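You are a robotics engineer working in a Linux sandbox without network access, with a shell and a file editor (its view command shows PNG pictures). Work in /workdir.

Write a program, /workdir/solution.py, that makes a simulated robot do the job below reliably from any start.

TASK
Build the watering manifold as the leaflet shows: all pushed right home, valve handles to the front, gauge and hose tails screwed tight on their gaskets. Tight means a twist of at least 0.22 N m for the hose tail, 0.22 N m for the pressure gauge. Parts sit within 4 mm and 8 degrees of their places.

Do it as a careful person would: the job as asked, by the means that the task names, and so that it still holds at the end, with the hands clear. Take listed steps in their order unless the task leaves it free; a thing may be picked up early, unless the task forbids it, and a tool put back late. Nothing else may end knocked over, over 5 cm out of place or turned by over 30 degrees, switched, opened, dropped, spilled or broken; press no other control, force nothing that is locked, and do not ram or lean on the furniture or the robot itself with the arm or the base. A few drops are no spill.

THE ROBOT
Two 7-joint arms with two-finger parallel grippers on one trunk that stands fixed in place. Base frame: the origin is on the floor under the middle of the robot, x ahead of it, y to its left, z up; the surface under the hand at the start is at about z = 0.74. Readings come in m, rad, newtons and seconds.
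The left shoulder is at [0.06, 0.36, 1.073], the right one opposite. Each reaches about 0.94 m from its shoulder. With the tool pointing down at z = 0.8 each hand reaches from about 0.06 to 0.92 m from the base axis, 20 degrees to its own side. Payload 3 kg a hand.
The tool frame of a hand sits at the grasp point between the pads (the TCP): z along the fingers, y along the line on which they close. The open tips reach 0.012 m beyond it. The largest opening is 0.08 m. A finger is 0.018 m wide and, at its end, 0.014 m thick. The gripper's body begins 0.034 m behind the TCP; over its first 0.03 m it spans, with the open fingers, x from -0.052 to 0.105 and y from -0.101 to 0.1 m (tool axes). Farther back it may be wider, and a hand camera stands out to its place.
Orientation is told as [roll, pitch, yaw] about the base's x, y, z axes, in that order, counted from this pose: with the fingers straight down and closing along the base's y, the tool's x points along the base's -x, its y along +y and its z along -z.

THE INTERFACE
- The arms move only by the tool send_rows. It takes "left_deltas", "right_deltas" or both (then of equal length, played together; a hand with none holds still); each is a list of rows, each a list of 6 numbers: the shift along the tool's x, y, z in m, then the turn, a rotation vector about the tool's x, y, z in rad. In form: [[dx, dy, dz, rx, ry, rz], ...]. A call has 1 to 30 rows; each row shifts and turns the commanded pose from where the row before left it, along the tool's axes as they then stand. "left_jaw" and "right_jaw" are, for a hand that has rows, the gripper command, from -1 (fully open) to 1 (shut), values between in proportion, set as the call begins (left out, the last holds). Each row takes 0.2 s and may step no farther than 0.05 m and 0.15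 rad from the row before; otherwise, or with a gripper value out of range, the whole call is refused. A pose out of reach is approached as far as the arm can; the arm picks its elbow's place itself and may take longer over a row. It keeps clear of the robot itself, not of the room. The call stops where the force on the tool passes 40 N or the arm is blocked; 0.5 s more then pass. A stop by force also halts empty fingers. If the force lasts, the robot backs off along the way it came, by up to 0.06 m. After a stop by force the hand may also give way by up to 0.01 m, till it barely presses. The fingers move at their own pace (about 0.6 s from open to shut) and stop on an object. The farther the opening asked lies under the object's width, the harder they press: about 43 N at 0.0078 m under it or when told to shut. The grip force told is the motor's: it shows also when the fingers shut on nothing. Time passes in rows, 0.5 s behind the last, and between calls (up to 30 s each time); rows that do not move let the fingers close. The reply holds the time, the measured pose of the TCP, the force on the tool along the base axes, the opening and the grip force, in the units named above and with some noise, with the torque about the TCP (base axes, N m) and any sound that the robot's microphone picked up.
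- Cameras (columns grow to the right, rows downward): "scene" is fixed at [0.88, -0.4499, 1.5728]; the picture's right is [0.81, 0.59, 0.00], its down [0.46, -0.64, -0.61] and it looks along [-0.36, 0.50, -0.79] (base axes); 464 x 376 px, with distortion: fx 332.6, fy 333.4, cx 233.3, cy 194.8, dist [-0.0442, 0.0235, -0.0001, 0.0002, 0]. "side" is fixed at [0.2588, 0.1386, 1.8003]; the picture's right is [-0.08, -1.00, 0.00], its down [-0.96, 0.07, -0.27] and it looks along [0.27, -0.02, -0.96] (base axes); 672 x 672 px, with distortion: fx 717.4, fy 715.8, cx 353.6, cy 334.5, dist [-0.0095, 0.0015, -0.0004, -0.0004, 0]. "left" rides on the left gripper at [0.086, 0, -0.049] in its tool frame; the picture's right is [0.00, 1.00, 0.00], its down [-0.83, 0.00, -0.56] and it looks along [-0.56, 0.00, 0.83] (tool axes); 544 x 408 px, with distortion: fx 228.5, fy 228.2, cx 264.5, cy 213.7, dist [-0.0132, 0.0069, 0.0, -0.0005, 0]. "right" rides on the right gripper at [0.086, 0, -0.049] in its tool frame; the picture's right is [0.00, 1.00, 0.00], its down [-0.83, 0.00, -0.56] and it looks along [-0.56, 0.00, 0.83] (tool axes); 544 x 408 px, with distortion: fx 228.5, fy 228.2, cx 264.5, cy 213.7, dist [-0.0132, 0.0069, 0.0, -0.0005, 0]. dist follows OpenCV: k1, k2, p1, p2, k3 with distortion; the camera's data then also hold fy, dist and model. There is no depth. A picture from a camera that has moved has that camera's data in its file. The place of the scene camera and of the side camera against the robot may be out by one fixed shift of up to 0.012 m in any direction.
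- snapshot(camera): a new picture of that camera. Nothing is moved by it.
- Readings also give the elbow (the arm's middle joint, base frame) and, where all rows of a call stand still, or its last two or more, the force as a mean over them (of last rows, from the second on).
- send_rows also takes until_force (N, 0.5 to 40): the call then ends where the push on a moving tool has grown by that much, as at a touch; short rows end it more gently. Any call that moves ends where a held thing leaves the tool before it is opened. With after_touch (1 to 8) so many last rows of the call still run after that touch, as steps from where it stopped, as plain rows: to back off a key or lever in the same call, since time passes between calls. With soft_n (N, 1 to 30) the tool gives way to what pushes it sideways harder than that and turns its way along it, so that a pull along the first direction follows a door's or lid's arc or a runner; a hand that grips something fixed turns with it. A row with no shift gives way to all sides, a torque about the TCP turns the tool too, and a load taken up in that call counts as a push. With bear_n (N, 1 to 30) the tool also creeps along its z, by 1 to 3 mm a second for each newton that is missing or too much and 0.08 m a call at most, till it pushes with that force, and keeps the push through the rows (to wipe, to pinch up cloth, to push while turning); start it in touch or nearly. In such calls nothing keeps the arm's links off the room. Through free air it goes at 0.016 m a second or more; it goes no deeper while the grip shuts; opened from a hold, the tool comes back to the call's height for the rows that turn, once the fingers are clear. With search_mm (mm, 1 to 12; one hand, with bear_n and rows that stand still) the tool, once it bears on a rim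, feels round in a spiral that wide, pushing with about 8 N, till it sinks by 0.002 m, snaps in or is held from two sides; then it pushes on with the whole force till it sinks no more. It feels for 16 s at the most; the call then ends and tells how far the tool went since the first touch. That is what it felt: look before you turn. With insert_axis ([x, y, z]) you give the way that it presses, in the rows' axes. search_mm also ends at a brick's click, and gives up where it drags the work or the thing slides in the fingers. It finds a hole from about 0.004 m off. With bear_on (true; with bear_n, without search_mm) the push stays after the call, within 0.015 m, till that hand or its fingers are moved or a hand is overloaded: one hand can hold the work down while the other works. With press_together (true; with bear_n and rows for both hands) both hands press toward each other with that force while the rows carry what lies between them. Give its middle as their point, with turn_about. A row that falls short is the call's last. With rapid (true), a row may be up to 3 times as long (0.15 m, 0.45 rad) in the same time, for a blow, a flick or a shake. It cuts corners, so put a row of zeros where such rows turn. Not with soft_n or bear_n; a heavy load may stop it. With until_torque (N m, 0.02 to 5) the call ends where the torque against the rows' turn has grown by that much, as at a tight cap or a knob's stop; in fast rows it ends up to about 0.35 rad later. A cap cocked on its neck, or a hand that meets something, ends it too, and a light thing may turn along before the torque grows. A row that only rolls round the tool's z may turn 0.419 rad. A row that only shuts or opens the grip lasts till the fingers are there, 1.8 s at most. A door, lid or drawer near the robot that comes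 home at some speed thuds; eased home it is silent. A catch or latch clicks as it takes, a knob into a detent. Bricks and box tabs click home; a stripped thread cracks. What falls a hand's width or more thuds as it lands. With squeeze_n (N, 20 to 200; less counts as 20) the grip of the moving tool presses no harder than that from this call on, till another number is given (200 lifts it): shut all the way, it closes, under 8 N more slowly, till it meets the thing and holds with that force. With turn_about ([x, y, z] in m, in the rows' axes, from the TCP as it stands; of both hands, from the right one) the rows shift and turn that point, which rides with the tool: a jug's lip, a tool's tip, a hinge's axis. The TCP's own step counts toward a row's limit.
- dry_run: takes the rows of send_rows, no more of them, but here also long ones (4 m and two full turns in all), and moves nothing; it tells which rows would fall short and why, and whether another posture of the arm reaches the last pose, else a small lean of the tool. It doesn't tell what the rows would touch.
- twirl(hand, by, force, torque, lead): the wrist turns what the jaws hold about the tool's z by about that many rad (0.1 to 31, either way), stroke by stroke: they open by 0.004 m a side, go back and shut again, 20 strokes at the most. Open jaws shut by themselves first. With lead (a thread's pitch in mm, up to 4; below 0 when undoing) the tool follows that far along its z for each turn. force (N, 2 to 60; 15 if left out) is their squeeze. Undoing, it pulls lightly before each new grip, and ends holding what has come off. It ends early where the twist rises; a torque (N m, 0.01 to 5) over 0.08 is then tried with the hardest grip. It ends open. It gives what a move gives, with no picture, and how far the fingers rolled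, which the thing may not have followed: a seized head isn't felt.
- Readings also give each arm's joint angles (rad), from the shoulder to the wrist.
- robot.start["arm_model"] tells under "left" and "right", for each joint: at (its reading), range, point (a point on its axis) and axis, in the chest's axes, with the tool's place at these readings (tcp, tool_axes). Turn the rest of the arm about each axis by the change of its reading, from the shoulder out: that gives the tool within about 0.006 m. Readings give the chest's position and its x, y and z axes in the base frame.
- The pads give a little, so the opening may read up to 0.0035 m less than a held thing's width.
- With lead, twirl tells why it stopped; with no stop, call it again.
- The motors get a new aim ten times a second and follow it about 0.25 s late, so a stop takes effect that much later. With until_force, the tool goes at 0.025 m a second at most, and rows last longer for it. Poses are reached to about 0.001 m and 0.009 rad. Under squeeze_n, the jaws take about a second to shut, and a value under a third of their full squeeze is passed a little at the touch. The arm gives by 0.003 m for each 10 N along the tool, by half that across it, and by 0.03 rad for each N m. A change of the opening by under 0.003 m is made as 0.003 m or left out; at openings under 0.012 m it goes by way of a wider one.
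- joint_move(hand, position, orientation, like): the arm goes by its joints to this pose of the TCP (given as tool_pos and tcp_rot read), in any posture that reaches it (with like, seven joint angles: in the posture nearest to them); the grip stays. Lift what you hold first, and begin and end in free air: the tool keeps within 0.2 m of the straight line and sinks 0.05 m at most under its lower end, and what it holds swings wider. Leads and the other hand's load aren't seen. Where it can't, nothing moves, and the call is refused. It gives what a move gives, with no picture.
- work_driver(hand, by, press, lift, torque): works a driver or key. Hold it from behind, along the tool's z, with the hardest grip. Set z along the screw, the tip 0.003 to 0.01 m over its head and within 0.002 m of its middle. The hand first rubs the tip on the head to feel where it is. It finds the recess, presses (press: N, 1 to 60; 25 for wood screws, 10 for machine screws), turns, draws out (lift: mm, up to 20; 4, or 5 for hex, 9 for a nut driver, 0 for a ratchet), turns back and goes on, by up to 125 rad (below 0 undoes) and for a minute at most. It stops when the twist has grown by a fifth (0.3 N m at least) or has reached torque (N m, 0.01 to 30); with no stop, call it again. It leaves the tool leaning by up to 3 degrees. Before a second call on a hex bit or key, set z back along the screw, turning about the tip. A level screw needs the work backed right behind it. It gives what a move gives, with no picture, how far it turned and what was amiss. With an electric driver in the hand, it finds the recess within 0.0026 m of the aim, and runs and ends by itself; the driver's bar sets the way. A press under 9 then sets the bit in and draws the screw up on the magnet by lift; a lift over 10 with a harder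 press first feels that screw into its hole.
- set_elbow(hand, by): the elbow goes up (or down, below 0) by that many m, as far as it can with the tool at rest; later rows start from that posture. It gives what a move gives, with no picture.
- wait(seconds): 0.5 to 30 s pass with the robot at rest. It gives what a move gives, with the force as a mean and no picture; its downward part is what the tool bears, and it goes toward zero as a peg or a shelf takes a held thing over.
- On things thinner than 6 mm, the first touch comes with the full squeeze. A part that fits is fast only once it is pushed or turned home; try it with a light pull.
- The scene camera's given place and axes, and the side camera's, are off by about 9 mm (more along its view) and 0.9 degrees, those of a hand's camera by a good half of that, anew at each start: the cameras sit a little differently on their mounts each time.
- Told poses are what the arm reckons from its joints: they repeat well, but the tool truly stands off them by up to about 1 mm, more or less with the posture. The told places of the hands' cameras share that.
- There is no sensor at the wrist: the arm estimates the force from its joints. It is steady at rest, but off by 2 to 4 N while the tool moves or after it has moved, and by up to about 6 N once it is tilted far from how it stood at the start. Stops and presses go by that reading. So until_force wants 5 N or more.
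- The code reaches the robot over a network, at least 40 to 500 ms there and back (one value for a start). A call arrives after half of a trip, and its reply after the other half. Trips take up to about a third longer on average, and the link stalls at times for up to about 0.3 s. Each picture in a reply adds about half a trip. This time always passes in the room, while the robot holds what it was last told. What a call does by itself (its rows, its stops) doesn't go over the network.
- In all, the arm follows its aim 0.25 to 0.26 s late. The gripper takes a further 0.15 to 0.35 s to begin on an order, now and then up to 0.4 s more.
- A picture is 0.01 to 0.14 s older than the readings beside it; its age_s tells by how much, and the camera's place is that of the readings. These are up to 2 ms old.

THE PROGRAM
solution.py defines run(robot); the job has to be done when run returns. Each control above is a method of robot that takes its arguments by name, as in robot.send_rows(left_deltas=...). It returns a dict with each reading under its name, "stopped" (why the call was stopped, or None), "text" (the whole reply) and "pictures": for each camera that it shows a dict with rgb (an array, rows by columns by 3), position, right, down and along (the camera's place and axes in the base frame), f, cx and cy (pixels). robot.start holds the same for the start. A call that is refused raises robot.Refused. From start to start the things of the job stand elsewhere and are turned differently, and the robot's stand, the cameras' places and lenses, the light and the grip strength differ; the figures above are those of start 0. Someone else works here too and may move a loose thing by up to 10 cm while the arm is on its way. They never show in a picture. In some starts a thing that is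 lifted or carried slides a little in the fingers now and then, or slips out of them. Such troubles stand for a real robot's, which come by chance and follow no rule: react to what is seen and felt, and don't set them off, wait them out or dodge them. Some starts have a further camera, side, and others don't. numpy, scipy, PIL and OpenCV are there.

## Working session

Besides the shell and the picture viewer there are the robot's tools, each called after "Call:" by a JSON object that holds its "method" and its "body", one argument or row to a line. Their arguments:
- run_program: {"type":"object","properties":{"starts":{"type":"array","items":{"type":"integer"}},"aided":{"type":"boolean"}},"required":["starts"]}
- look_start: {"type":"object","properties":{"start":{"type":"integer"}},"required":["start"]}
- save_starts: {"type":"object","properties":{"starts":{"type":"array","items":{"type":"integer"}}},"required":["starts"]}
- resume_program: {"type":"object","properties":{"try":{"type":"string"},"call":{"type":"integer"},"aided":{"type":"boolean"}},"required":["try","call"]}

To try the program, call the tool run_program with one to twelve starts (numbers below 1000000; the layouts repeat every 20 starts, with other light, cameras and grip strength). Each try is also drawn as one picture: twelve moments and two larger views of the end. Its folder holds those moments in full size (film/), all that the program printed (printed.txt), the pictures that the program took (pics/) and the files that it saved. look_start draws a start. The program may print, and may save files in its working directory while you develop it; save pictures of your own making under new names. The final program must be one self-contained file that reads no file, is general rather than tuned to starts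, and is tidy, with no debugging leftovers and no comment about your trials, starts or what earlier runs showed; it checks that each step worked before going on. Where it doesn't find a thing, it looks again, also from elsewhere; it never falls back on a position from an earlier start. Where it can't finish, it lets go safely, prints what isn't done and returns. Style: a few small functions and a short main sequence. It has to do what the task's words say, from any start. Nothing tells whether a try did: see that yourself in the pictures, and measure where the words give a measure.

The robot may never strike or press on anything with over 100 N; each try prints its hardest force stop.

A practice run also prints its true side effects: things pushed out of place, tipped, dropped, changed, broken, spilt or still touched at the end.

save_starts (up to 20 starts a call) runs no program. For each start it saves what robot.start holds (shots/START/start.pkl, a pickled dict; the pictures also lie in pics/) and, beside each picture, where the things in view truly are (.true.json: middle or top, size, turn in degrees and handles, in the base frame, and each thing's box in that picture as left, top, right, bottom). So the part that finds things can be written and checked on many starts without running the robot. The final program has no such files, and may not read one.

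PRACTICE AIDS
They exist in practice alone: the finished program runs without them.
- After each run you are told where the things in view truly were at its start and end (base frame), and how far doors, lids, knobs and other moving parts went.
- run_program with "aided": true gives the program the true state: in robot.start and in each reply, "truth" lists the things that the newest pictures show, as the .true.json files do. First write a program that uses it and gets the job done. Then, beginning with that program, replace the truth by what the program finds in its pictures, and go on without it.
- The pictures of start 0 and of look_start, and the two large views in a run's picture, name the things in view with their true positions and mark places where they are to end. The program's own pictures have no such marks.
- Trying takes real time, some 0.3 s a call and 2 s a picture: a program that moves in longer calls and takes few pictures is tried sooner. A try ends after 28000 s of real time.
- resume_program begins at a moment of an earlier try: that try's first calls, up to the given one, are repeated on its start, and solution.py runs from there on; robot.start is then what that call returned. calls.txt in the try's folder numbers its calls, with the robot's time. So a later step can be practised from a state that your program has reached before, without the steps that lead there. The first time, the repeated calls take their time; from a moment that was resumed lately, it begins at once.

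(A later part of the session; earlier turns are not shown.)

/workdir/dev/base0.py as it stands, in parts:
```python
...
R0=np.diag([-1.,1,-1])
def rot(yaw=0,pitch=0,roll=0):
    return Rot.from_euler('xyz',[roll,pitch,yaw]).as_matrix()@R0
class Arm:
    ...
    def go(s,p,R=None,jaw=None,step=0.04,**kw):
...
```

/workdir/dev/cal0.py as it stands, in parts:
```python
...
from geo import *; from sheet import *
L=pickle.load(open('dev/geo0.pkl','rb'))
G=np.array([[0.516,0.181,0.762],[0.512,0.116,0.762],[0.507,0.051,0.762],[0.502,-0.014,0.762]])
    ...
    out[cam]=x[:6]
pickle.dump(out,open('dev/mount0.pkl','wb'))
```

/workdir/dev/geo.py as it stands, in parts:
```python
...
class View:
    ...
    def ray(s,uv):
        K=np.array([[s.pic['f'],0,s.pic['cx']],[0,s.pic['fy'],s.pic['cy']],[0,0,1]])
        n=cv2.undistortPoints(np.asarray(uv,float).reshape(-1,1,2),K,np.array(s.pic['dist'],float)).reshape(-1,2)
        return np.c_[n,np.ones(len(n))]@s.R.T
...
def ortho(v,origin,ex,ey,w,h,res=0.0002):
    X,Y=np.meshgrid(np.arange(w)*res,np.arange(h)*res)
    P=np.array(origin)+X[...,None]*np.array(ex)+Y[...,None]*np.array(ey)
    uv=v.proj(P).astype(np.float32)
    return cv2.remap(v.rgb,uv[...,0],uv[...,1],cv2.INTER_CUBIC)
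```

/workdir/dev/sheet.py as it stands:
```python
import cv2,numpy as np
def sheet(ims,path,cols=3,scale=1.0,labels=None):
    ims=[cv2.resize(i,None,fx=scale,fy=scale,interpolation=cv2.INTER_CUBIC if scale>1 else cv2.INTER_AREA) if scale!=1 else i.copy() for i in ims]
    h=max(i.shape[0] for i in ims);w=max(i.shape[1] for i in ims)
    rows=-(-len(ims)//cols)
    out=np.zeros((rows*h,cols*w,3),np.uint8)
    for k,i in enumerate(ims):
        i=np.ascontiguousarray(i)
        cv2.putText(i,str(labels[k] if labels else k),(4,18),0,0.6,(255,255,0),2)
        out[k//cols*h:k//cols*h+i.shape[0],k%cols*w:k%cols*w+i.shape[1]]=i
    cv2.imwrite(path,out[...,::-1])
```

View /workdir/v/a.png

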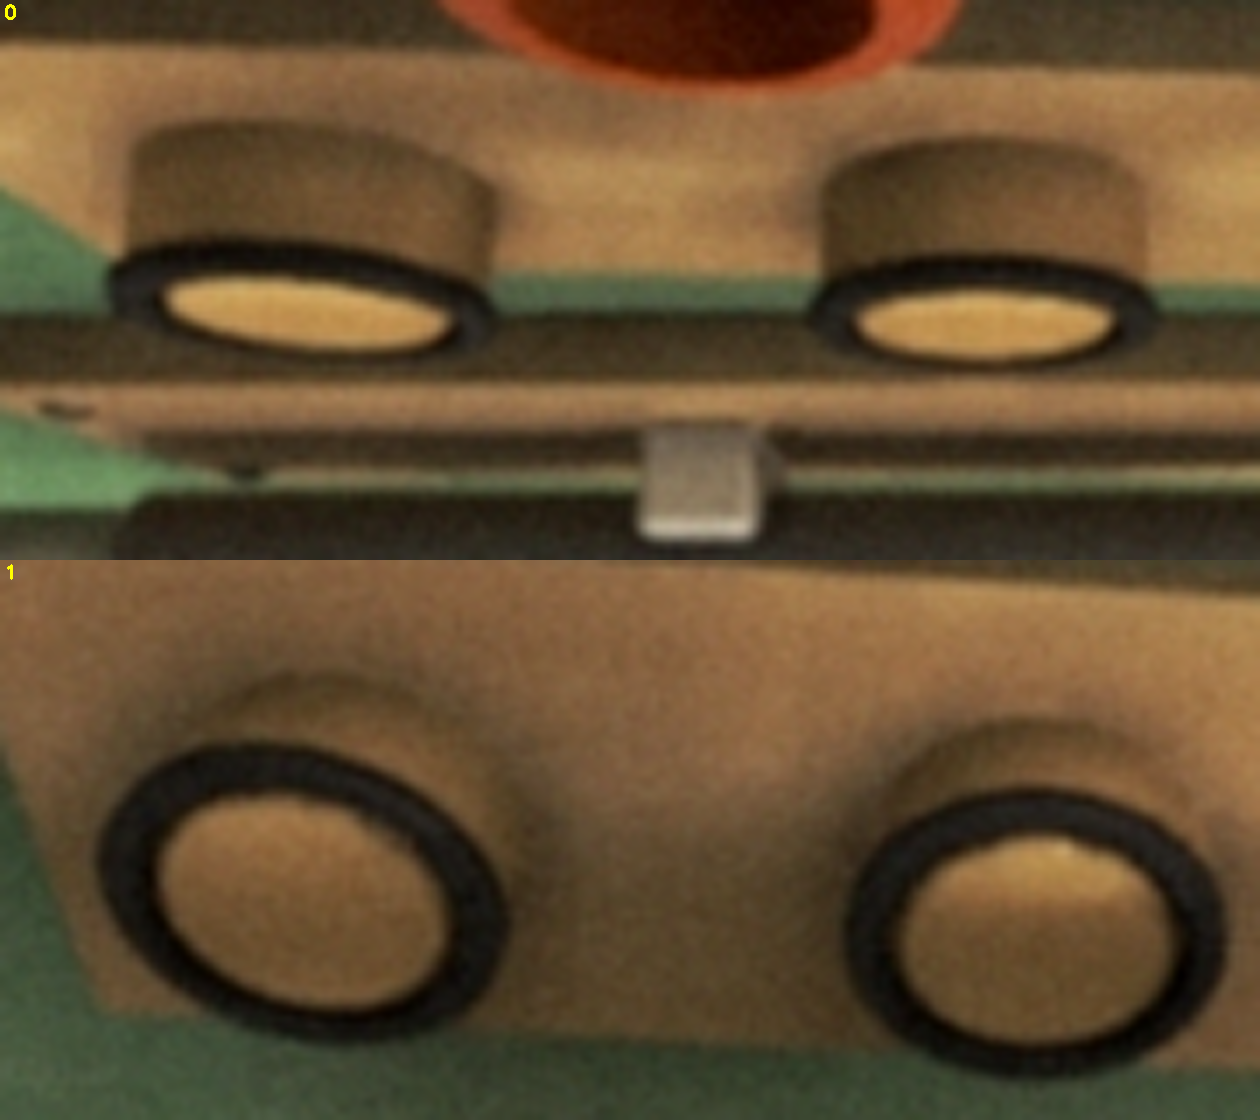

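```bash
cd /workdir; cat > dev/meas.py <<'E'
import sys; sys.path.insert(0,'dev')
from geo import *; from sheet import *
L=pickle.load(open('dev/geo0.pkl','rb')); M=pickle.load(open('dev/mount0.pkl','rb'))
V=[View(l['pic'],M[l['cam']]) for l in L]
def grid(im,x0,y0,res,sx=1,sy=-1):
    im=np.ascontiguousarray(np.clip((im/255.)**0.7*255,0,255).astype(np.uint8))
    for i in range(im.shape[1]):
        v=(x0+sx*i*res)*1000
        if abs(v-round(v/10)*10)<res*500: im[::4,i]=(0,255,255); cv2.putText(im,str(round(v)),(i+2,im.shape[0]-4),0,0.35,(0,255,255))
    for i in range(im.shape[0]):
        v=(y0+sy*i*res)*1000
        if abs(v-round(v/10)*10)<res*500: im[i,::4]=(0,255,255); cv2.putText(im,str(round(v)),(0,i-2),0,0.35,(0,255,255))
    return im
def side(v,xy,w=0.1,h=0.1,res=0.0002):
    d=np.r_[np.array(xy)-v.p[:2],0]; d/=np.linalg.norm(d); ex=np.array([d[1],-d[0],0])
    return grid(ortho(v,np.r_[xy,0.73+h]-ex*w/2,ex,[0,0,-1],int(w/res),int(h/res),res),-w/2,h-0.01,res)
def tri(obs):
    A=np.zeros((3,3));b=np.zeros(3)
    for v,uv in obs:
        d=v.ray(uv)[0];d/=np.linalg.norm(d);P=np.eye(3)-np.outer(d,d);A+=P;b+=P@v.p
    return np.linalg.solve(A,b)
if __name__=='__main__':
    import json
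    def old(n):
        j=json.load(open(f'runs/003_start0/pics/{n}_right.json')); j['rgb']=cv2.imread(f'runs/003_start0/pics/{n}_right.png')[...,::-1].copy(); return View(j,M['right'])
    g=tri([(V[8],[(1060-980)/.9,102/.9]),(V[9],[(1620-1470)/.9,101/.9]),(V[10],[335/.9,(480-367)/.9])]);print('gauge',g)
    s=[tri([(V[6],[a/.9,208/.9]),(V[7],[(b-490)/.9,207/.9])]) for a,b in[(28,624),(129,726),(231,827),(331,927)]];print(np.round(s,4))
    ims=[side(V[24],[0.404,0.283]),side(V[13],[0.702,-0.305]),side(old('014'),g[:2]),side(old('014'),[0.528,-0.115]),side(old('010'),[0.528,-0.115]),side(V[27],[0.45,0.15]),side(old('010'),[0.507,0.051]),side(old('005'),[0.461,-0.094])]
    ims[5]=side(V[24],[0.492,0.377])
    sheet(ims,'v/a.png',4)
    v=V[11]
    a=grid(ortho(v,[s[0][0],0.03,0.83],[0,-1,0],[0,0,-1],1000,500),0.03,0.09,0.0002,-1)
    b=side(V[12],[s[0][0],-0.125])
    c=grid(ortho(V[7],[0.70,0.30,0.775],[0,-1,0],[-1,0,0],1500,500,0.0003),0.3,0.7,0.0003,-1)
    cv2.imwrite('v/b.png',np.vstack([np.hstack([a,b]),c])[...,::-1])
E
python3 dev/meas.py
```

```text
gauge [ 0.52220494 -0.20093939  0.78100046]
[[ 0.6171 -0.0426  0.8207]
 [ 0.6164  0.053   0.8227]
 [ 0.6167  0.1476  0.8225]
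 [ 0.6157  0.2398  0.8253]]
```

View /workdir/v/a.png

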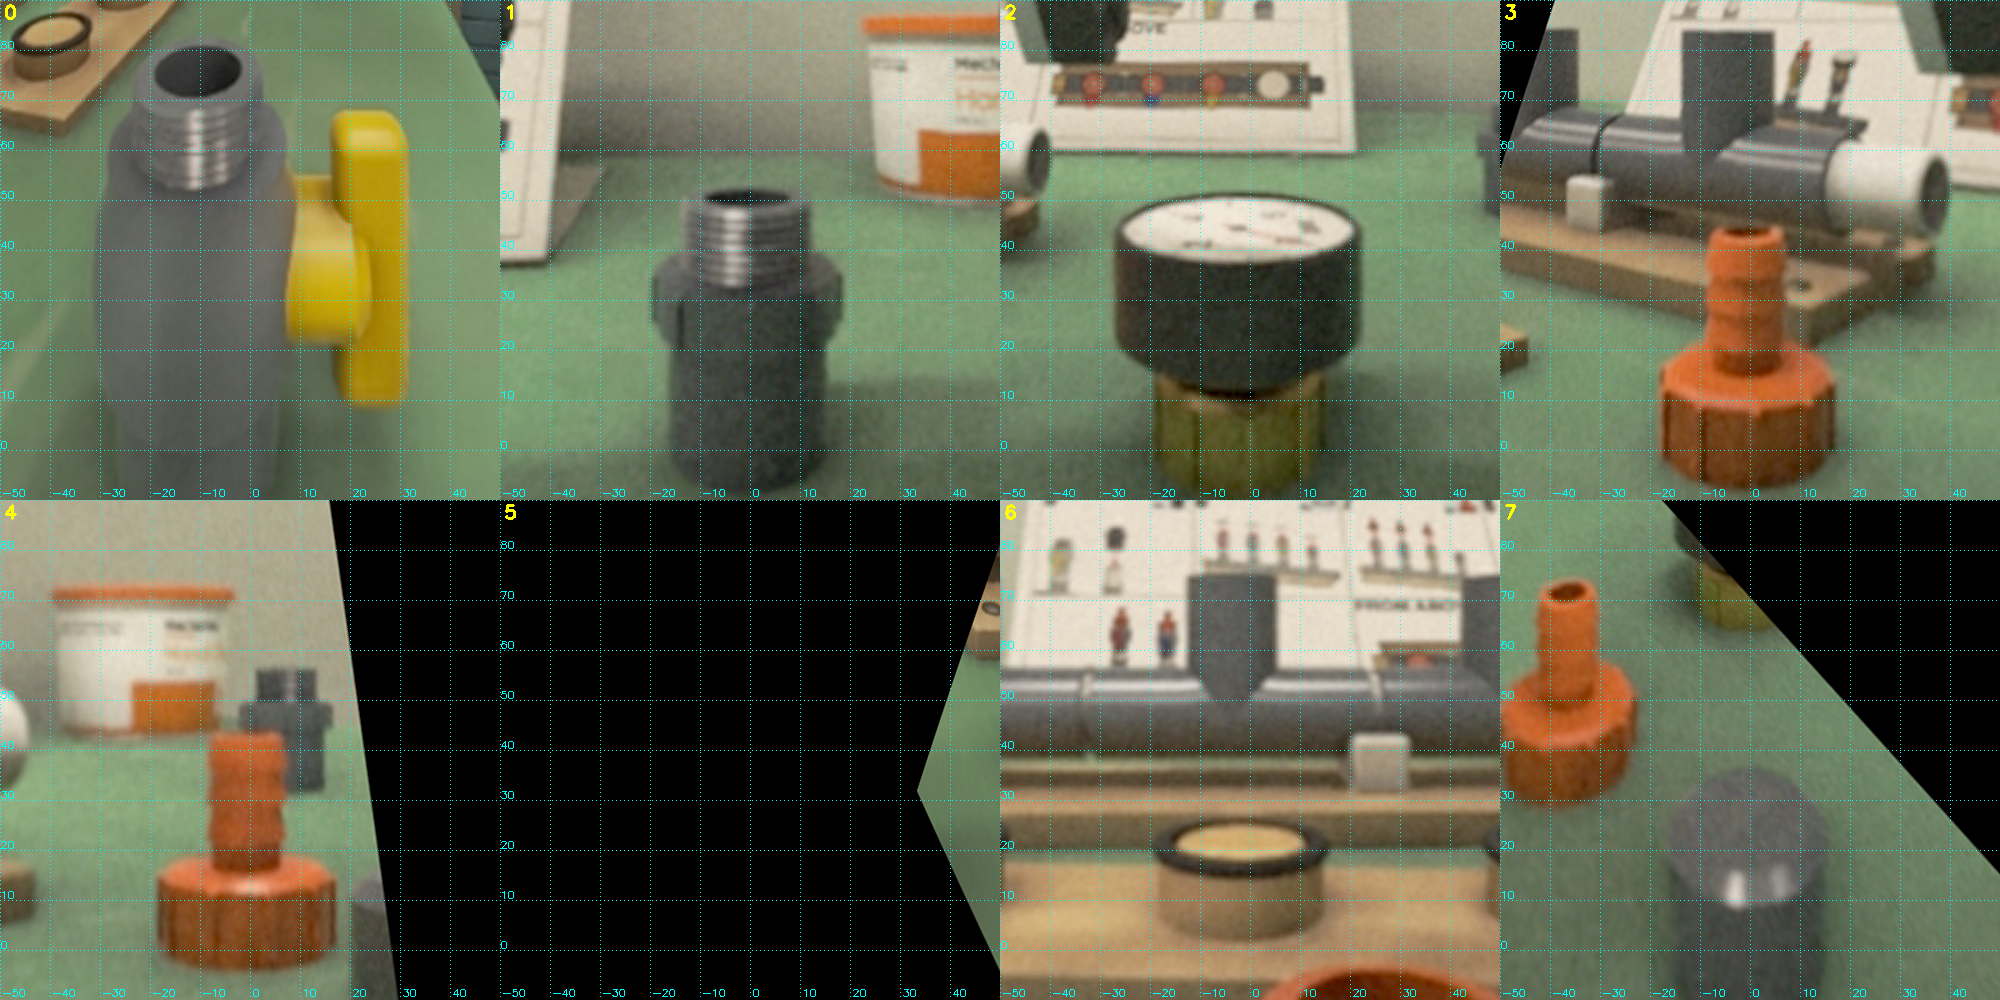

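View /workdir/v/b.png

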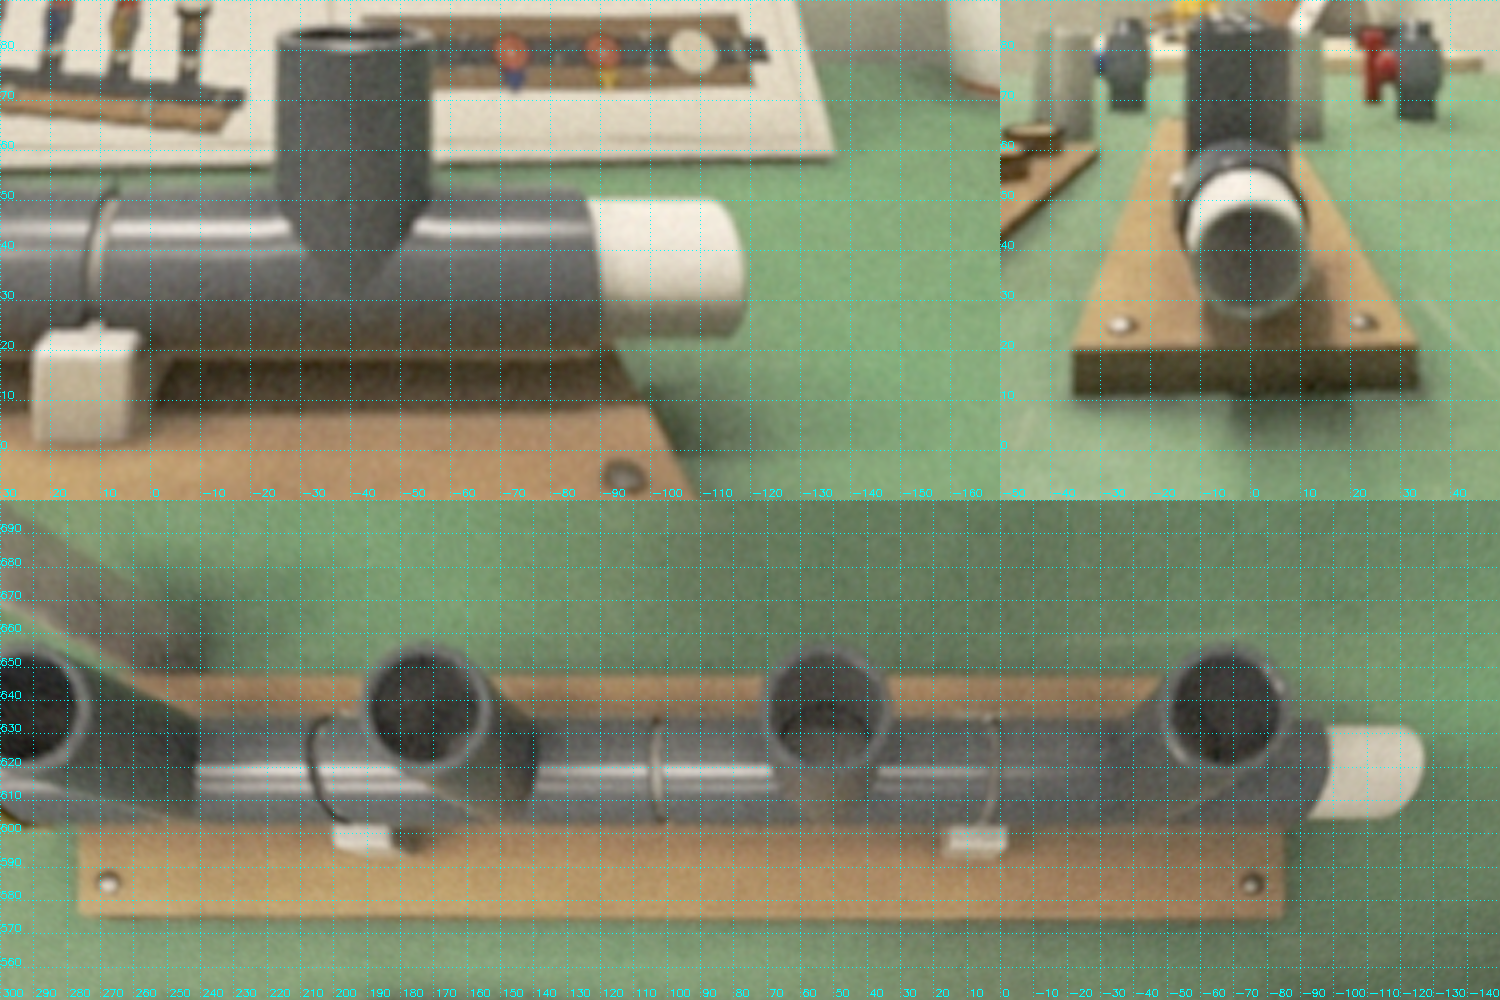

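```bash
cd /workdir; cat dev/base0.py - > solution.py <<'E'
def run(robot):
    L=Arm(robot,'left');Rr=Arm(robot,'right')
    log=[]
    def snap(a,tag,cam=None):
        w=robot.wait(seconds=0.5)
        r=robot.snapshot(camera=cam or a.n); log.append(dict(tag=tag,cam=cam or a.n,pic=r['pictures'][cam or a.n],read={k:v for k,v in w.items() if k not in('text','pictures')})); return r
    L.go([0.45,0.25,0.93],rot(0));
    Rr.go([0.45,-0.12,1.03],rot(1.57,-0.97)); Rr.go([0.45,-0.0,1.03]); snap(Rr,'hand')
    L.go([0.45,0.25,0.93],rot(1.57));snap(Rr,'hand')
    L.go([0.45,0.25,0.93],rot(0),jaw=0.2);snap(Rr,'hand')
    L.go([0.45,0.25,0.93],rot(-1.57),jaw=-1);snap(Rr,'hand')
    L.go([0.45,0.25,1.0],rot(-1.57,-1.2));snap(Rr,'hand')
    L.go([0.45,0.25,0.93],rot(0))
    Rr.go([0.45,0.06,0.99]); snap(Rr,'hand')
    for j in (-1,-0.5,0,0.5,0.8,1):
        L.go(L.p,jaw=j); snap(L,'jaw'); print(j,L.last['left_width'],L.last['t'])
    print(robot.dry_run(left_deltas=[[0,0,0,0,0,1.0],[-0.6,0,0,0,0,0]])['text'])
    print(robot.dry_run(left_deltas=[[0,0,0,0,0,-3.0]])['text'])
    pickle.dump(log,open('log.pkl','wb'))
E
```

```text
(no output)
```

Call:
{"method": "run_program", "body": {
  "starts": [0]
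}}

```text
start 0: the program ran to its end; ended at 44 s after 41 calls; force stops 0; side effects: none; picture: runs/005_start0/film.png
truly, at the start (base frame, m): white riser middle [0.524, 0.283, 0.775], turned 79.0 degrees; red outlet valve middle [0.756, 0.37, 0.778], turned -83.0 degrees; black gasket middle [0.516, 0.181, 0.761], turned -94.0 degrees; white riser middle [0.669, 0.391, 0.775], turned -35.0 degrees; blue outlet valve middle [0.533, 0.436, 0.778], turned -83.0 degrees; black gasket middle [0.512, 0.116, 0.761], turned -94.0 degrees; white riser middle [0.672, 0.279, 0.775], turned 74.0 degrees; yellow outlet valve middle [0.404, 0.283, 0.778], turned -81.0 degrees; black gasket middle [0.507, 0.051, 0.761], turned -94.0 degrees; white riser middle [0.492, 0.377, 0.775], turned -22.0 degrees; threaded adaptor middle [0.702, -0.305, 0.765], turned -90.0 degrees; black gasket middle [0.502, -0.014, 0.761], turned -94.0 degrees; grey stop end middle [0.461, -0.094, 0.754], turned 76.0 degrees; hose tail middle [0.392, 0.045, 0.761], turned -66.0 degrees; hose tail middle [0.528, -0.115, 0.761], turned -66.0 degrees; hose tail middle [0.396, -0.062, 0.761], turned -96.0 degrees
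truly, at the end (base frame, m): white riser middle [0.524, 0.283, 0.775], turned 79.0 degrees; red outlet valve middle [0.756, 0.37, 0.778], turned -83.0 degrees; black gasket middle [0.516, 0.181, 0.761], turned -94.0 degrees; white riser middle [0.669, 0.391, 0.775], turned -35.0 degrees; blue outlet valve middle [0.533, 0.436, 0.778], turned -83.0 degrees; black gasket middle [0.512, 0.116, 0.761], turned -94.0 degrees; white riser middle [0.672, 0.279, 0.775], turned 74.0 degrees; yellow outlet valve middle [0.404, 0.283, 0.778], turned -81.0 degrees; black gasket middle [0.507, 0.051, 0.761], turned -94.0 degrees; white riser middle [0.492, 0.377, 0.775], turned -22.0 degrees; threaded adaptor middle [0.702, -0.305, 0.765], turned -90.0 degrees; black gasket middle [0.502, -0.014, 0.761], turned -94.0 degrees; grey stop end middle [0.461, -0.094, 0.754], turned 76.0 degrees; hose tail middle [0.392, 0.045, 0.761], turned -66.0 degrees; hose tail middle [0.528, -0.115, 0.761], turned -66.0 degrees; hose tail middle [0.396, -0.062, 0.761], turned -96.0 degrees
-1 0.08 31.4
-0.5 0.0601 33.7
0 0.04 35.8
0.5 0.0201 38.0
0.8 0.0081 40.1
1 0.0 42.4
left hand would fall short: row 2 (row 2: joint 1 at its end (1 is at the shoulder); short by 0.258 m and 0.0 rad; no clear posture reaches the last pose from here)
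left hand would fall short: row 1 (row 1: joint 2, 7 at its end (1 is at the shoulder); short by 0.001 m and 0.279 rad; another posture of the arm reaches the last pose)
```

```bash
cd /workdir; cp runs/005_start0/log.pkl dev/hand0.pkl; cat > dev/meas2.py <<'E'
import sys; sys.path.insert(0,'dev')
from meas import *
from base0 import R0
L=pickle.load(open('dev/hand0.pkl','rb'))
V=[View(l['pic'],M[l['cam']]) for l in L]
ims=[]
for i,ax in [(0,0),(5,0),(1,1),(3,1)]:
    rd=L[i]['read']; p=np.array(rd['left_tool_pos']); R=Rot.from_euler('xyz',rd['left_tcp_rot']).as_matrix()@R0
    im=ortho(V[i],p-0.13*R[:,ax]-0.23*R[:,2],R[:,ax],R[:,2],650,625,0.0004)
    ims.append(grid(im,-0.13,-0.23,0.0004,1,1))
ims.append(cv2.resize(V[4].rgb,None,fx=1.19,fy=1.19))
ims.append(np.vstack([np.hstack([V[7].rgb[200:,110:430],V[8].rgb[200:,110:430]]),np.hstack([V[9].rgb[200:,110:430],V[11].rgb[200:,110:430]])]))
sheet(ims,'v/a.png',3)
E
python3 dev/meas2.py
```

```text
(no output)
```

View /workdir/v/a.png

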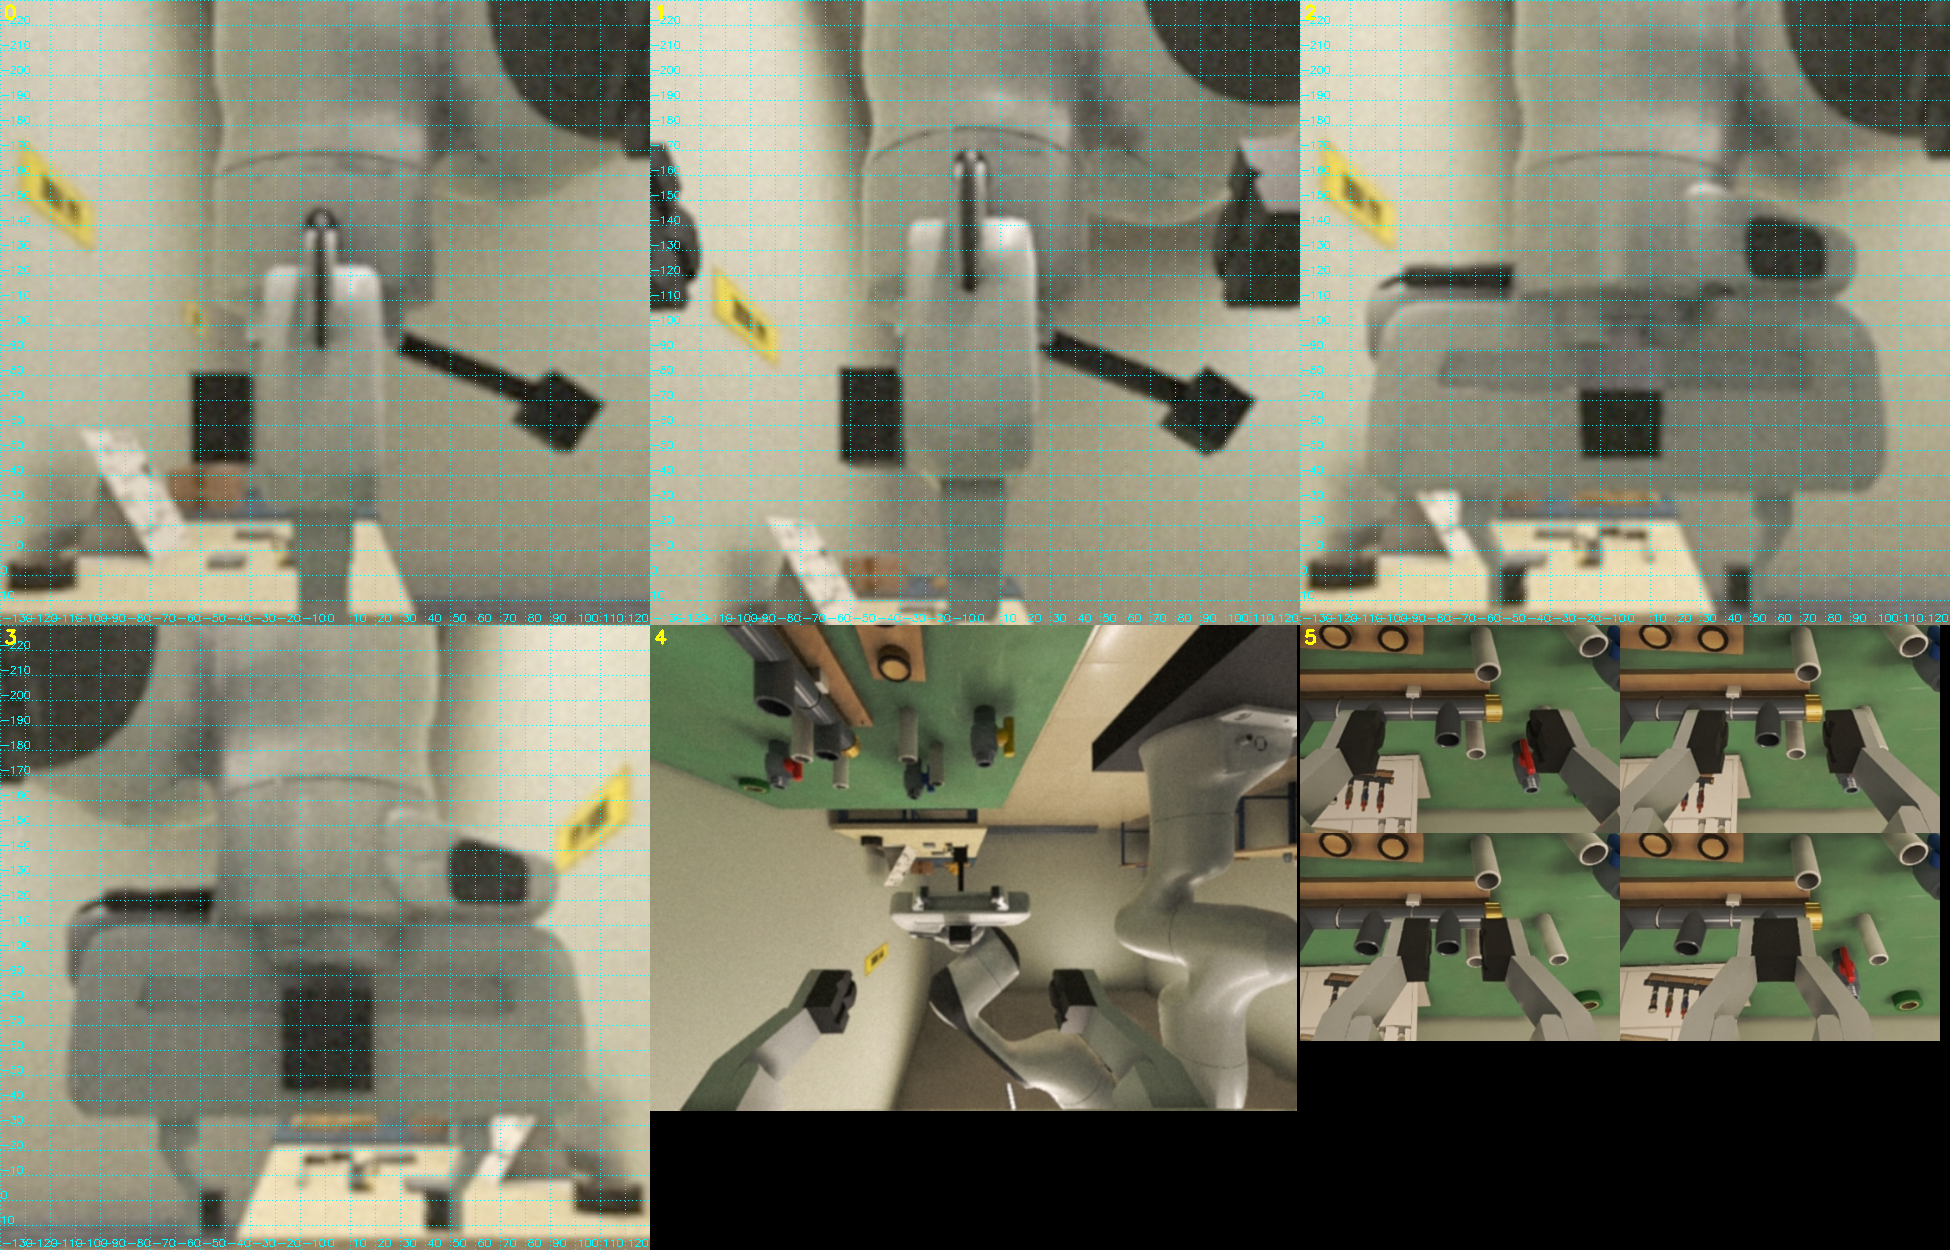

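```bash
cd /workdir; cat > dev/base1.py <<'E'
import numpy as np, pickle, time
from scipy.spatial.transform import Rotation as Rot
np.set_printoptions(precision=4,suppress=True,linewidth=200)
R0=np.diag([-1.,1,-1]); UP=np.array([0,0,1.])
def rot(yaw=0,pitch=0,roll=0):
    return Rot.from_euler('xyz',[roll,pitch,yaw]).as_matrix()@R0
LOG=[]
class Arm:
    last=None
    def __init__(s,robot,name):
        s.r=robot; s.n=name; Arm.last=robot.start
    @property
    def p(s): return np.array(Arm.last[s.n+'_tool_pos'])
    @property
    def R(s): return Rot.from_euler('xyz',Arm.last[s.n+'_tcp_rot']).as_matrix()@R0
    def send(s,rows,jaw=None,**kw):
        a={s.n+'_deltas':[[float(v) for v in r] for r in rows]}
        if jaw is not None: a[s.n+'_jaw']=float(np.clip(1-jaw/0.04,-1,1))
        Arm.last=s.r.send_rows(**a,**kw); return Arm.last
    def go(s,p,R=None,jaw=None,step=0.04,fine=False,**kw):
        R=s.R if R is None else R; p=np.array(p,float)
        w=Rot.from_matrix(s.R.T@R).as_rotvec()
        n=max(1,int(np.ceil(max(np.linalg.norm(p-s.p)/step,np.linalg.norm(w)/0.14))))
        rows=[];Rc=s.R
        for i in range(n):
            rows.append(list(Rc.T@(p-s.p)/n)+list(w/n)); Rc=Rc@Rot.from_rotvec(w/n).as_matrix()
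        for i in range(0,n,30): s.send(rows[i:i+30],jaw,**kw)
        e=s.p-p
        if Arm.last['stopped'] or np.linalg.norm(e)>0.005: s.show('GO',p)
        elif fine:
            for k in range(2):
                s.go(p,R)
            print('  fine',np.round(e*1e3,1),np.round((s.p-p)*1e3,1),Rot.from_matrix(s.R@R.T).as_rotvec())
    def jaw(s,w,**kw):
        s.send([[0]*6],w,**kw)
    def show(s,tag,*a):
        r=Arm.last
        extra={k:v for k,v in r.items() if not k.startswith(('left_','right_','chest','text','truth','pictures','stopped','left joints','right joints')) and k!='t'}
        print(tag,*a,'t',r['t'],'p',s.p,'rot',r[s.n+'_tcp_rot'],'F',r[s.n+'_wrist_force'],'T',r[s.n+'_torque'],'w',r[s.n+'_width'],r[s.n+'_grip_force'],'stop',r['stopped'],extra)
    def snap(s,tag=''):
        r=s.r.snapshot(camera=s.n); LOG.append(dict(tag=tag,cam=s.n,pic=r['pictures'][s.n],truth=r.get('truth'),read={k:v for k,v in Arm.last.items() if k not in('text','pictures','truth')})); return r
    def truth(s,name,near=None):
        T=[t for t in s.r.snapshot(camera='side')['truth'] if name in t['name']]
        if near is not None: T=[min(T,key=lambda t:np.linalg.norm(np.array(t['centre'][:2])-near[:2]))]
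        for t in T: print('   TRUTH',t['name'],t['centre'],t['yaw'],t['tilt'])
        return T
def save(): pickle.dump(LOG,open('log.pkl','wb'))
E
cat dev/base1.py - > solution.py <<'E'
MX=0.6166; SY=[-0.0418+0.095*k for k in (3,2,1,0)]
def run(robot):
    L=Arm(robot,'left');A=Arm(robot,'right')
    c=np.array([0.461,-0.094,0.758])
    A.go(c+UP*0.15,rot(0.3)); A.go(c+UP*0.04,rot(0.3),jaw=0.048,fine=True); A.go(c); A.jaw(0); A.show('cap')
    A.go(c+UP*0.12); s=np.array([0.42,-0.33,0.7585]); A.go(s+UP*0.1,rot(1.5)); A.go(s+UP*0.02,fine=True); A.go(s); A.jaw(0.05); A.go(s+UP*0.1)
    R=rot(2.8,np.radians(50))
    A.go(s+UP*0.1,R); A.go(s+UP*0.03,R,fine=True); A.go(s+UP*0.0005,R); A.jaw(0); A.show('tilted'); A.snap('cap held')
    A.go(s+UP*0.15); R=rot(np.pi/2,np.radians(-40))
    e=np.array([MX,-0.116-0.019-0.008,0.776])
    A.go(e+UP*0.12,R); A.go(e+UP*0.02,R); A.go(e,R,fine=True); A.snap('cap before'); A.truth('stop')
    A.send([[0]*6]*5,bear_n=20,search_mm=4,insert_axis=list(R.T@[0,1,0])); A.show('search'); A.snap('cap in'); A.truth('stop')
    A.send([[0]*6]*10,bear_n=30,search_mm=1,insert_axis=list(R.T@[0,1,0])); A.show('search'); A.truth('stop')
    A.jaw(0.05); A.show('open'); A.go(A.p-R[:,2]*0.05); A.snap('cap on');A.go([0.45,-0.3,1.05],rot(0.5)); A.truth('stop')
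    for k,xy in enumerate([(0.672,0.279),(0.524,0.283),(0.669,0.391),(0.492,0.377)]):
        c=np.r_[xy,0.80]
        L.go(c+UP*0.15,rot(0),jaw=0.045); L.go(c+UP*0.03,rot(0),fine=True); L.go(c); L.jaw(0); L.show('riser')
        L.go(c+UP*0.15); e=np.array([MX+0.001*k,SY[k],0.8225+0.06+0.006]); L.go(e+UP*0.06,rot(0)); L.go(e,rot(0),fine=True); L.snap('riser before')
        L.send([[0]*6]*5,bear_n=[20,30,30,30][k],search_mm=5); L.show('search'); L.truth('riser',e)
        L.send([[0]*6]*10,bear_n=30); L.show('bear'); L.truth('riser',e)
        L.jaw(0.045); L.go(L.p+UP*0.08); L.snap('riser in'); L.truth('riser',e)
    save()
E
```

```text
(no output)
```

Call:
{"method": "run_program", "body": {
  "starts": [0],
  "aided": true
}}

```text
start 0: the program ran to its end; ended at 174 s after 119 calls; force stops 1, the hardest at 40 N; side effects: none; picture: runs/006_start0/film.png
truly, at the start (base frame, m): white riser middle [0.524, 0.283, 0.775], turned 79.0 degrees; red outlet valve middle [0.756, 0.37, 0.778], turned -83.0 degrees; black gasket middle [0.516, 0.181, 0.761], turned -94.0 degrees; white riser middle [0.669, 0.391, 0.775], turned -35.0 degrees; blue outlet valve middle [0.533, 0.436, 0.778], turned -83.0 degrees; black gasket middle [0.512, 0.116, 0.761], turned -94.0 degrees; white riser middle [0.672, 0.279, 0.775], turned 74.0 degrees; yellow outlet valve middle [0.404, 0.283, 0.778], turned -81.0 degrees; black gasket middle [0.507, 0.051, 0.761], turned -94.0 degrees; white riser middle [0.492, 0.377, 0.775], turned -22.0 degrees; threaded adaptor middle [0.702, -0.305, 0.765], turned -90.0 degrees; black gasket middle [0.502, -0.014, 0.761], turned -94.0 degrees; grey stop end middle [0.461, -0.094, 0.754], turned 76.0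 degrees; hose tail middle [0.392, 0.045, 0.761], turned -66.0 degrees; hose tail middle [0.528, -0.115, 0.761], turned -66.0 degrees; hose tail middle [0.396, -0.062, 0.761], turned -96.0 degrees
truly, at the end (base frame, m): white riser middle [0.618, 0.148, 0.83], turned 78.0 degrees; red outlet valve middle [0.756, 0.37, 0.778], turned -83.0 degrees; black gasket middle [0.516, 0.181, 0.761], turned -94.0 degrees; white riser middle [0.618, 0.053, 0.83], turned -33.0 degrees; blue outlet valve middle [0.533, 0.436, 0.778], turned -83.0 degrees; black gasket middle [0.512, 0.116, 0.761], turned -94.0 degrees; white riser middle [0.618, 0.243, 0.83], turned 75.0 degrees; yellow outlet valve middle [0.404, 0.283, 0.778], turned -81.0 degrees; black gasket middle [0.507, 0.051, 0.761], turned -94.0 degrees; white riser middle [0.618, -0.043, 0.83], turned -22.0 degrees; threaded adaptor middle [0.702, -0.305, 0.765], turned -90.0 degrees; black gasket middle [0.502, -0.014, 0.761], turned -94.0 degrees; grey stop end middle [0.618, -0.108, 0.776], turned 0.0 degrees; hose tail middle [0.392, 0.045, 0.761], turned -66.0 degrees; hose tail middle [0.528, -0.115, 0.761], turned -66.0 degrees; hose tail middle [0.396, -0.062, 0.761], turned -96.0 degrees
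.09, -0.12] w 0.0446 0.1 stop None {'stops so far': '1, the hardest at 40 N'}
   TRUTH white riser [0.618, 0.148, 0.83] 78.0 0
  fine [ 0.  -0.7 -0.6] [ 0.8 -0.1 -0.4] [-0.003  0.002 -0.002]
riser t 128.4 p [0.6686 0.3915 0.8003] rot [-0.003, 0.002, -0.002] F [0.0, 0.4, -1.4] T [-0.01, -0.03, 0.1] w 0.0257 43.0 stop None {'stops so far': '1, the hardest at 40 N'}
  fine [ 0.  -0.2 -0.2] [-0.2  0.3  0.3] [-0.004 -0.004  0.007]
search t 143.6 p [0.6181 0.0518 0.8554] rot [0.005, -0.009, 0.026] F [0.4, 1.3, -0.9] T [-0.08, 0.07, 0.05] w 0.0257 42.9 stop stopped in row 5 (left hand): it sank and bears again, or is held from two sides; the commanded pose is now the measured one {'the left tool went since the first touch': [-0.0003, -0.0005, -0.0001], 'stops so far': '1, the hardest at 40 N'}
   TRUTH white riser [0.618, 0.052, 0.83] -33.0 0
bear t 146.2 p [0.6183 0.052  0.8553] rot [0.0, -0.018, 0.026] F [-11.5, 8.2, 29.4] T [-0.05, 0.2, 0.07] w 0.0257 43.0 stop None {'stops so far': '1, the hardest at 40 N'}
   TRUTH white riser [0.618, 0.052, 0.83] -33.0 0
GO [0.6185 0.052  0.9353] t 149.3 p [0.6189 0.0523 0.919 ] rot [0.002, -0.014, 0.028] F [0.3, -0.6, -0.9] T [0.07, -0.11, -0.06] w 0.045 0.1 stop None {'stops so far': '1, the hardest at 40 N'}
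   TRUTH white riser [0.618, 0.053, 0.83] -33.0 0
  fine [0.6 0.2 0.4] [ 0.9 -0.3 -0.8] [0.005 0.    0.   ]
riser t 157.0 p [0.4911 0.377  0.8004] rot [0.005, 0.0, 0.002] F [0.6, 0.2, -0.1] T [-0.06, 0.07, -0.06] w 0.0257 43.0 stop None {'stops so far': '1, the hardest at 40 N'}
  fine [-0.3 -0.8  0.6] [-0.4 -0.7 -0.5] [0. 0. 0.]
search t 168.5 p [ 0.6171 -0.043   0.8554] rot [-0.004, -0.002, -0.002] F [-1.1, 0.0, 1.6] T [-0.01, -0.06, -0.02] w 0.0257 42.7 stop stopped in row 5 (left hand): it sank and bears again, or is held from two sides; the commanded pose is now the measured one {'the left tool went since the first touch': [-0.0025, -0.0003, -0.0283], 'stops so far': '1, the hardest at 40 N'}
   TRUTH white riser [0.618, -0.042, 0.83] -22.0 0
bear t 171.2 p [ 0.6174 -0.0431  0.8554] rot [-0.005, -0.009, 0.0] F [-11.4, 8.1, 28.8] T [0.24, 0.13, -0.06] w 0.0257 42.8 stop None {'stops so far': '1, the hardest at 40 N'}
   TRUTH white riser [0.618, -0.043, 0.83] -22.0 0
GO [ 0.6173 -0.043   0.9353] t 174.2 p [ 0.618  -0.0437  0.9199] rot [-0.004, 0.002, -0.002] F [0.8, 0.1, -1.0] T [-0.02, 0.12, 0.02] w 0.045 0.1 stop None {'stops so far': '1, the hardest at 40 N'}
   TRUTH white riser [0.618, -0.043, 0.83] -22.0 0
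```

```bash
cd /workdir; head -32 runs/006_start0/printed.txt | sed 's/; the commanded pose is now the measured one//' | cut -c1-420; python3 -c "
import sys; sys.path.insert(0,'dev')
from sheet import *; import pickle
L=pickle.load(open('runs/006_start0/log.pkl','rb'))
sheet([l['pic']['rgb'] for l in L[:8]],'v/a.png',4,0.85,[l['tag'] for l in L])"
```

```text
  fine [0.5 0.2 0.6] [-0.2  0.6 -0.4] [-0.0038 -0.0012  0.002 ]
cap t 6.3 p [ 0.4609 -0.0945  0.7584] rot [-0.003, 0.0, 0.3] F [2.7, 1.0, -0.5] T [-0.04, 0.44, -0.11] w 0.0322 43.3 stop None {}
  fine [0.9 0.5 0.4] [-0.2 -0.3 -0.9] [ 0.0009 -0.0011  0.006 ]
  fine [-0.7  0.  -0.7] [-0.2  0.5  0.3] [-0.0016  0.0013  0.0047]
tilted t 23.2 p [ 0.4205 -0.3298  0.7585] rot [-0.005, 0.876, 2.791] F [0.8, 0.5, -2.3] T [-0.14, 0.22, -0.31] w 0.0325 43.0 stop None {}
  fine [ 0.5 -0.6  0.1] [-0.2 -0.4 -0.4] [0.0019 0.     0.0002]
   TRUTH grey stop end [0.616, -0.139, 0.777] -2.0 90
search t 35.7 p [ 0.6186 -0.1129  0.7742] rot [-0.004, -0.698, 1.576] F [0.8, -0.8, -0.4] T [0.27, 0.3, -0.15] w 0.0325 43.4 stop stopped in row 5 (right hand): it sank and bears again, or is held from two sides {'the right tool went since the first touch': [0.0015, 0.022, -0.0021]}
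   TRUTH grey stop end [0.618, -0.108, 0.776] 0.0 90
search t 53.0 p [ 0.6188 -0.113   0.7743] rot [-0.012, -0.695, 1.576] F [0.9, -6.1, 4.0] T [-0.01, 0.44, 0.23] w 0.0325 42.6 stop None {'the right tool went since the first touch': [0.0, -0.0001, 0.0001]}
   TRUTH grey stop end [0.618, -0.108, 0.776] -1.0 90
open t 54.6 p [ 0.6187 -0.1131  0.7743] rot [-0.012, -0.695, 1.574] F [1.7, 1.9, -0.4] T [0.07, 0.46, 0.1] w 0.0496 0.0 stop None {}
GO [ 0.6187 -0.1452  0.8126] t 55.6 p [ 0.6178 -0.1403  0.8107] rot [0.0, -0.696, 1.573] F [0.9, 1.5, -3.4] T [0.2, 0.16, 0.05] w 0.0496 0.1 stop None {}
   TRUTH grey stop end [0.618, -0.108, 0.776] 0.0 90
  fine [ 0.2 -0.2 -0.1] [0.1 0.  0.2] [0. 0. 0.]
riser t 65.1 p [0.6735 0.2789 0.8044] rot [0.0, -0.007, 0.0] F [-0.7, 0.4, 0.3] T [0.0, -0.19, 0.02] w 0.0251 43.1 stop stopped in row 1 (left hand): the force on the tool passed its limit at 40 N (the readings are from after the stop) {'stops so far': '1, the hardest at 40 N'}
  fine [ 0.6 -0.5  0.9] [ 0.6  0.7 -0. ] [0.002 0.    0.   ]
search t 89.0 p [0.618  0.2422 0.8591] rot [0.0, -0.002, -0.016] F [1.1, 1.3, 7.6] T [0.18, 0.22, 0.01] w 0.0251 42.8 stop None {'the left tool went since the first touch': [0.0003, -0.0008, -0.0002], 'stops so far': '1, the hardest at 40 N'}
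   TRUTH white riser [0.618, 0.242, 0.83] 75.0 0
bear t 91.7 p [0.6182 0.2421 0.859 ] rot [-0.002, -0.009, -0.016] F [-5.9, 3.1, 28.8] T [0.15, 0.23, 0.04] w 0.0251 43.0 stop None {'stops so far': '1, the hardest at 40 N'}
   TRUTH white riser [0.618, 0.242, 0.83] 75.0 0
GO [0.6184 0.2424 0.939 ] t 94.8 p [0.6176 0.2426 0.9235] rot [-0.007, 0.004, -0.016] F [0.8, 1.2, -1.5] T [-0.01, 0.09, -0.06] w 0.045 0.1 stop None {'stops so far': '1, the hardest at 40 N'}
   TRUTH white riser [0.618, 0.243, 0.83] 75.0 0
  fine [ 0.9 -0.4  1.1] [ 0.4 -1.   0.6] [-0.002  0.002  0.003]
riser t 101.2 p [0.5233 0.284  0.7995] rot [-0.002, 0.002, 0.003] F [0.2, -0.3, 0.1] T [0.07, 0.01, 0.03] w 0.0257 42.9 stop None {'stops so far': '1, the hardest at 40 N'}
  fine [ 0.2 -0.7 -0.3] [ 0.1 -0.5  0.4] [ 0.007 -0.002 -0.004]
search t 115.6 p [0.618  0.1472 0.8546] rot [0.002, -0.007, -0.004] F [1.4, -0.4, -0.8] T [0.04, 0.12, -0.01] w 0.0257 42.9 stop stopped in row 5 (left hand): it sank and bears again, or is held from two sides {'the left tool went since the first touch': [0.0002, 0.0, -0.0001], 'stops so far': '1, the hardest at 40 N'}
   TRUTH white riser [0.618, 0.148, 0.83] 78.0 0
bear t 118.2 p [0.6181 0.1471 0.8546] rot [0.0, -0.014, -0.003] F [-11.2, 5.3, 29.1] T [0.07, 0.24, 0.02] w 0.0257 43.3 stop None {'stops so far': '1, the hardest at 40 N'}
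   TRUTH white riser [0.618, 0.147, 0.83] 78.0 0
GO [0.6182 0.1472 0.9345] t 121.2 p [0.6185 0.1469 0.9203] rot [0.002, -0.005, -0.004] F [0.3, 0.4, -0.6] T [-0.01, 0.09, -0.12] w 0.0446 0.1 stop None {'stops so far': '1, the hardest at 40 N'}
   TRUTH white riser [0.618, 0.148, 0.83] 78.0 0
```

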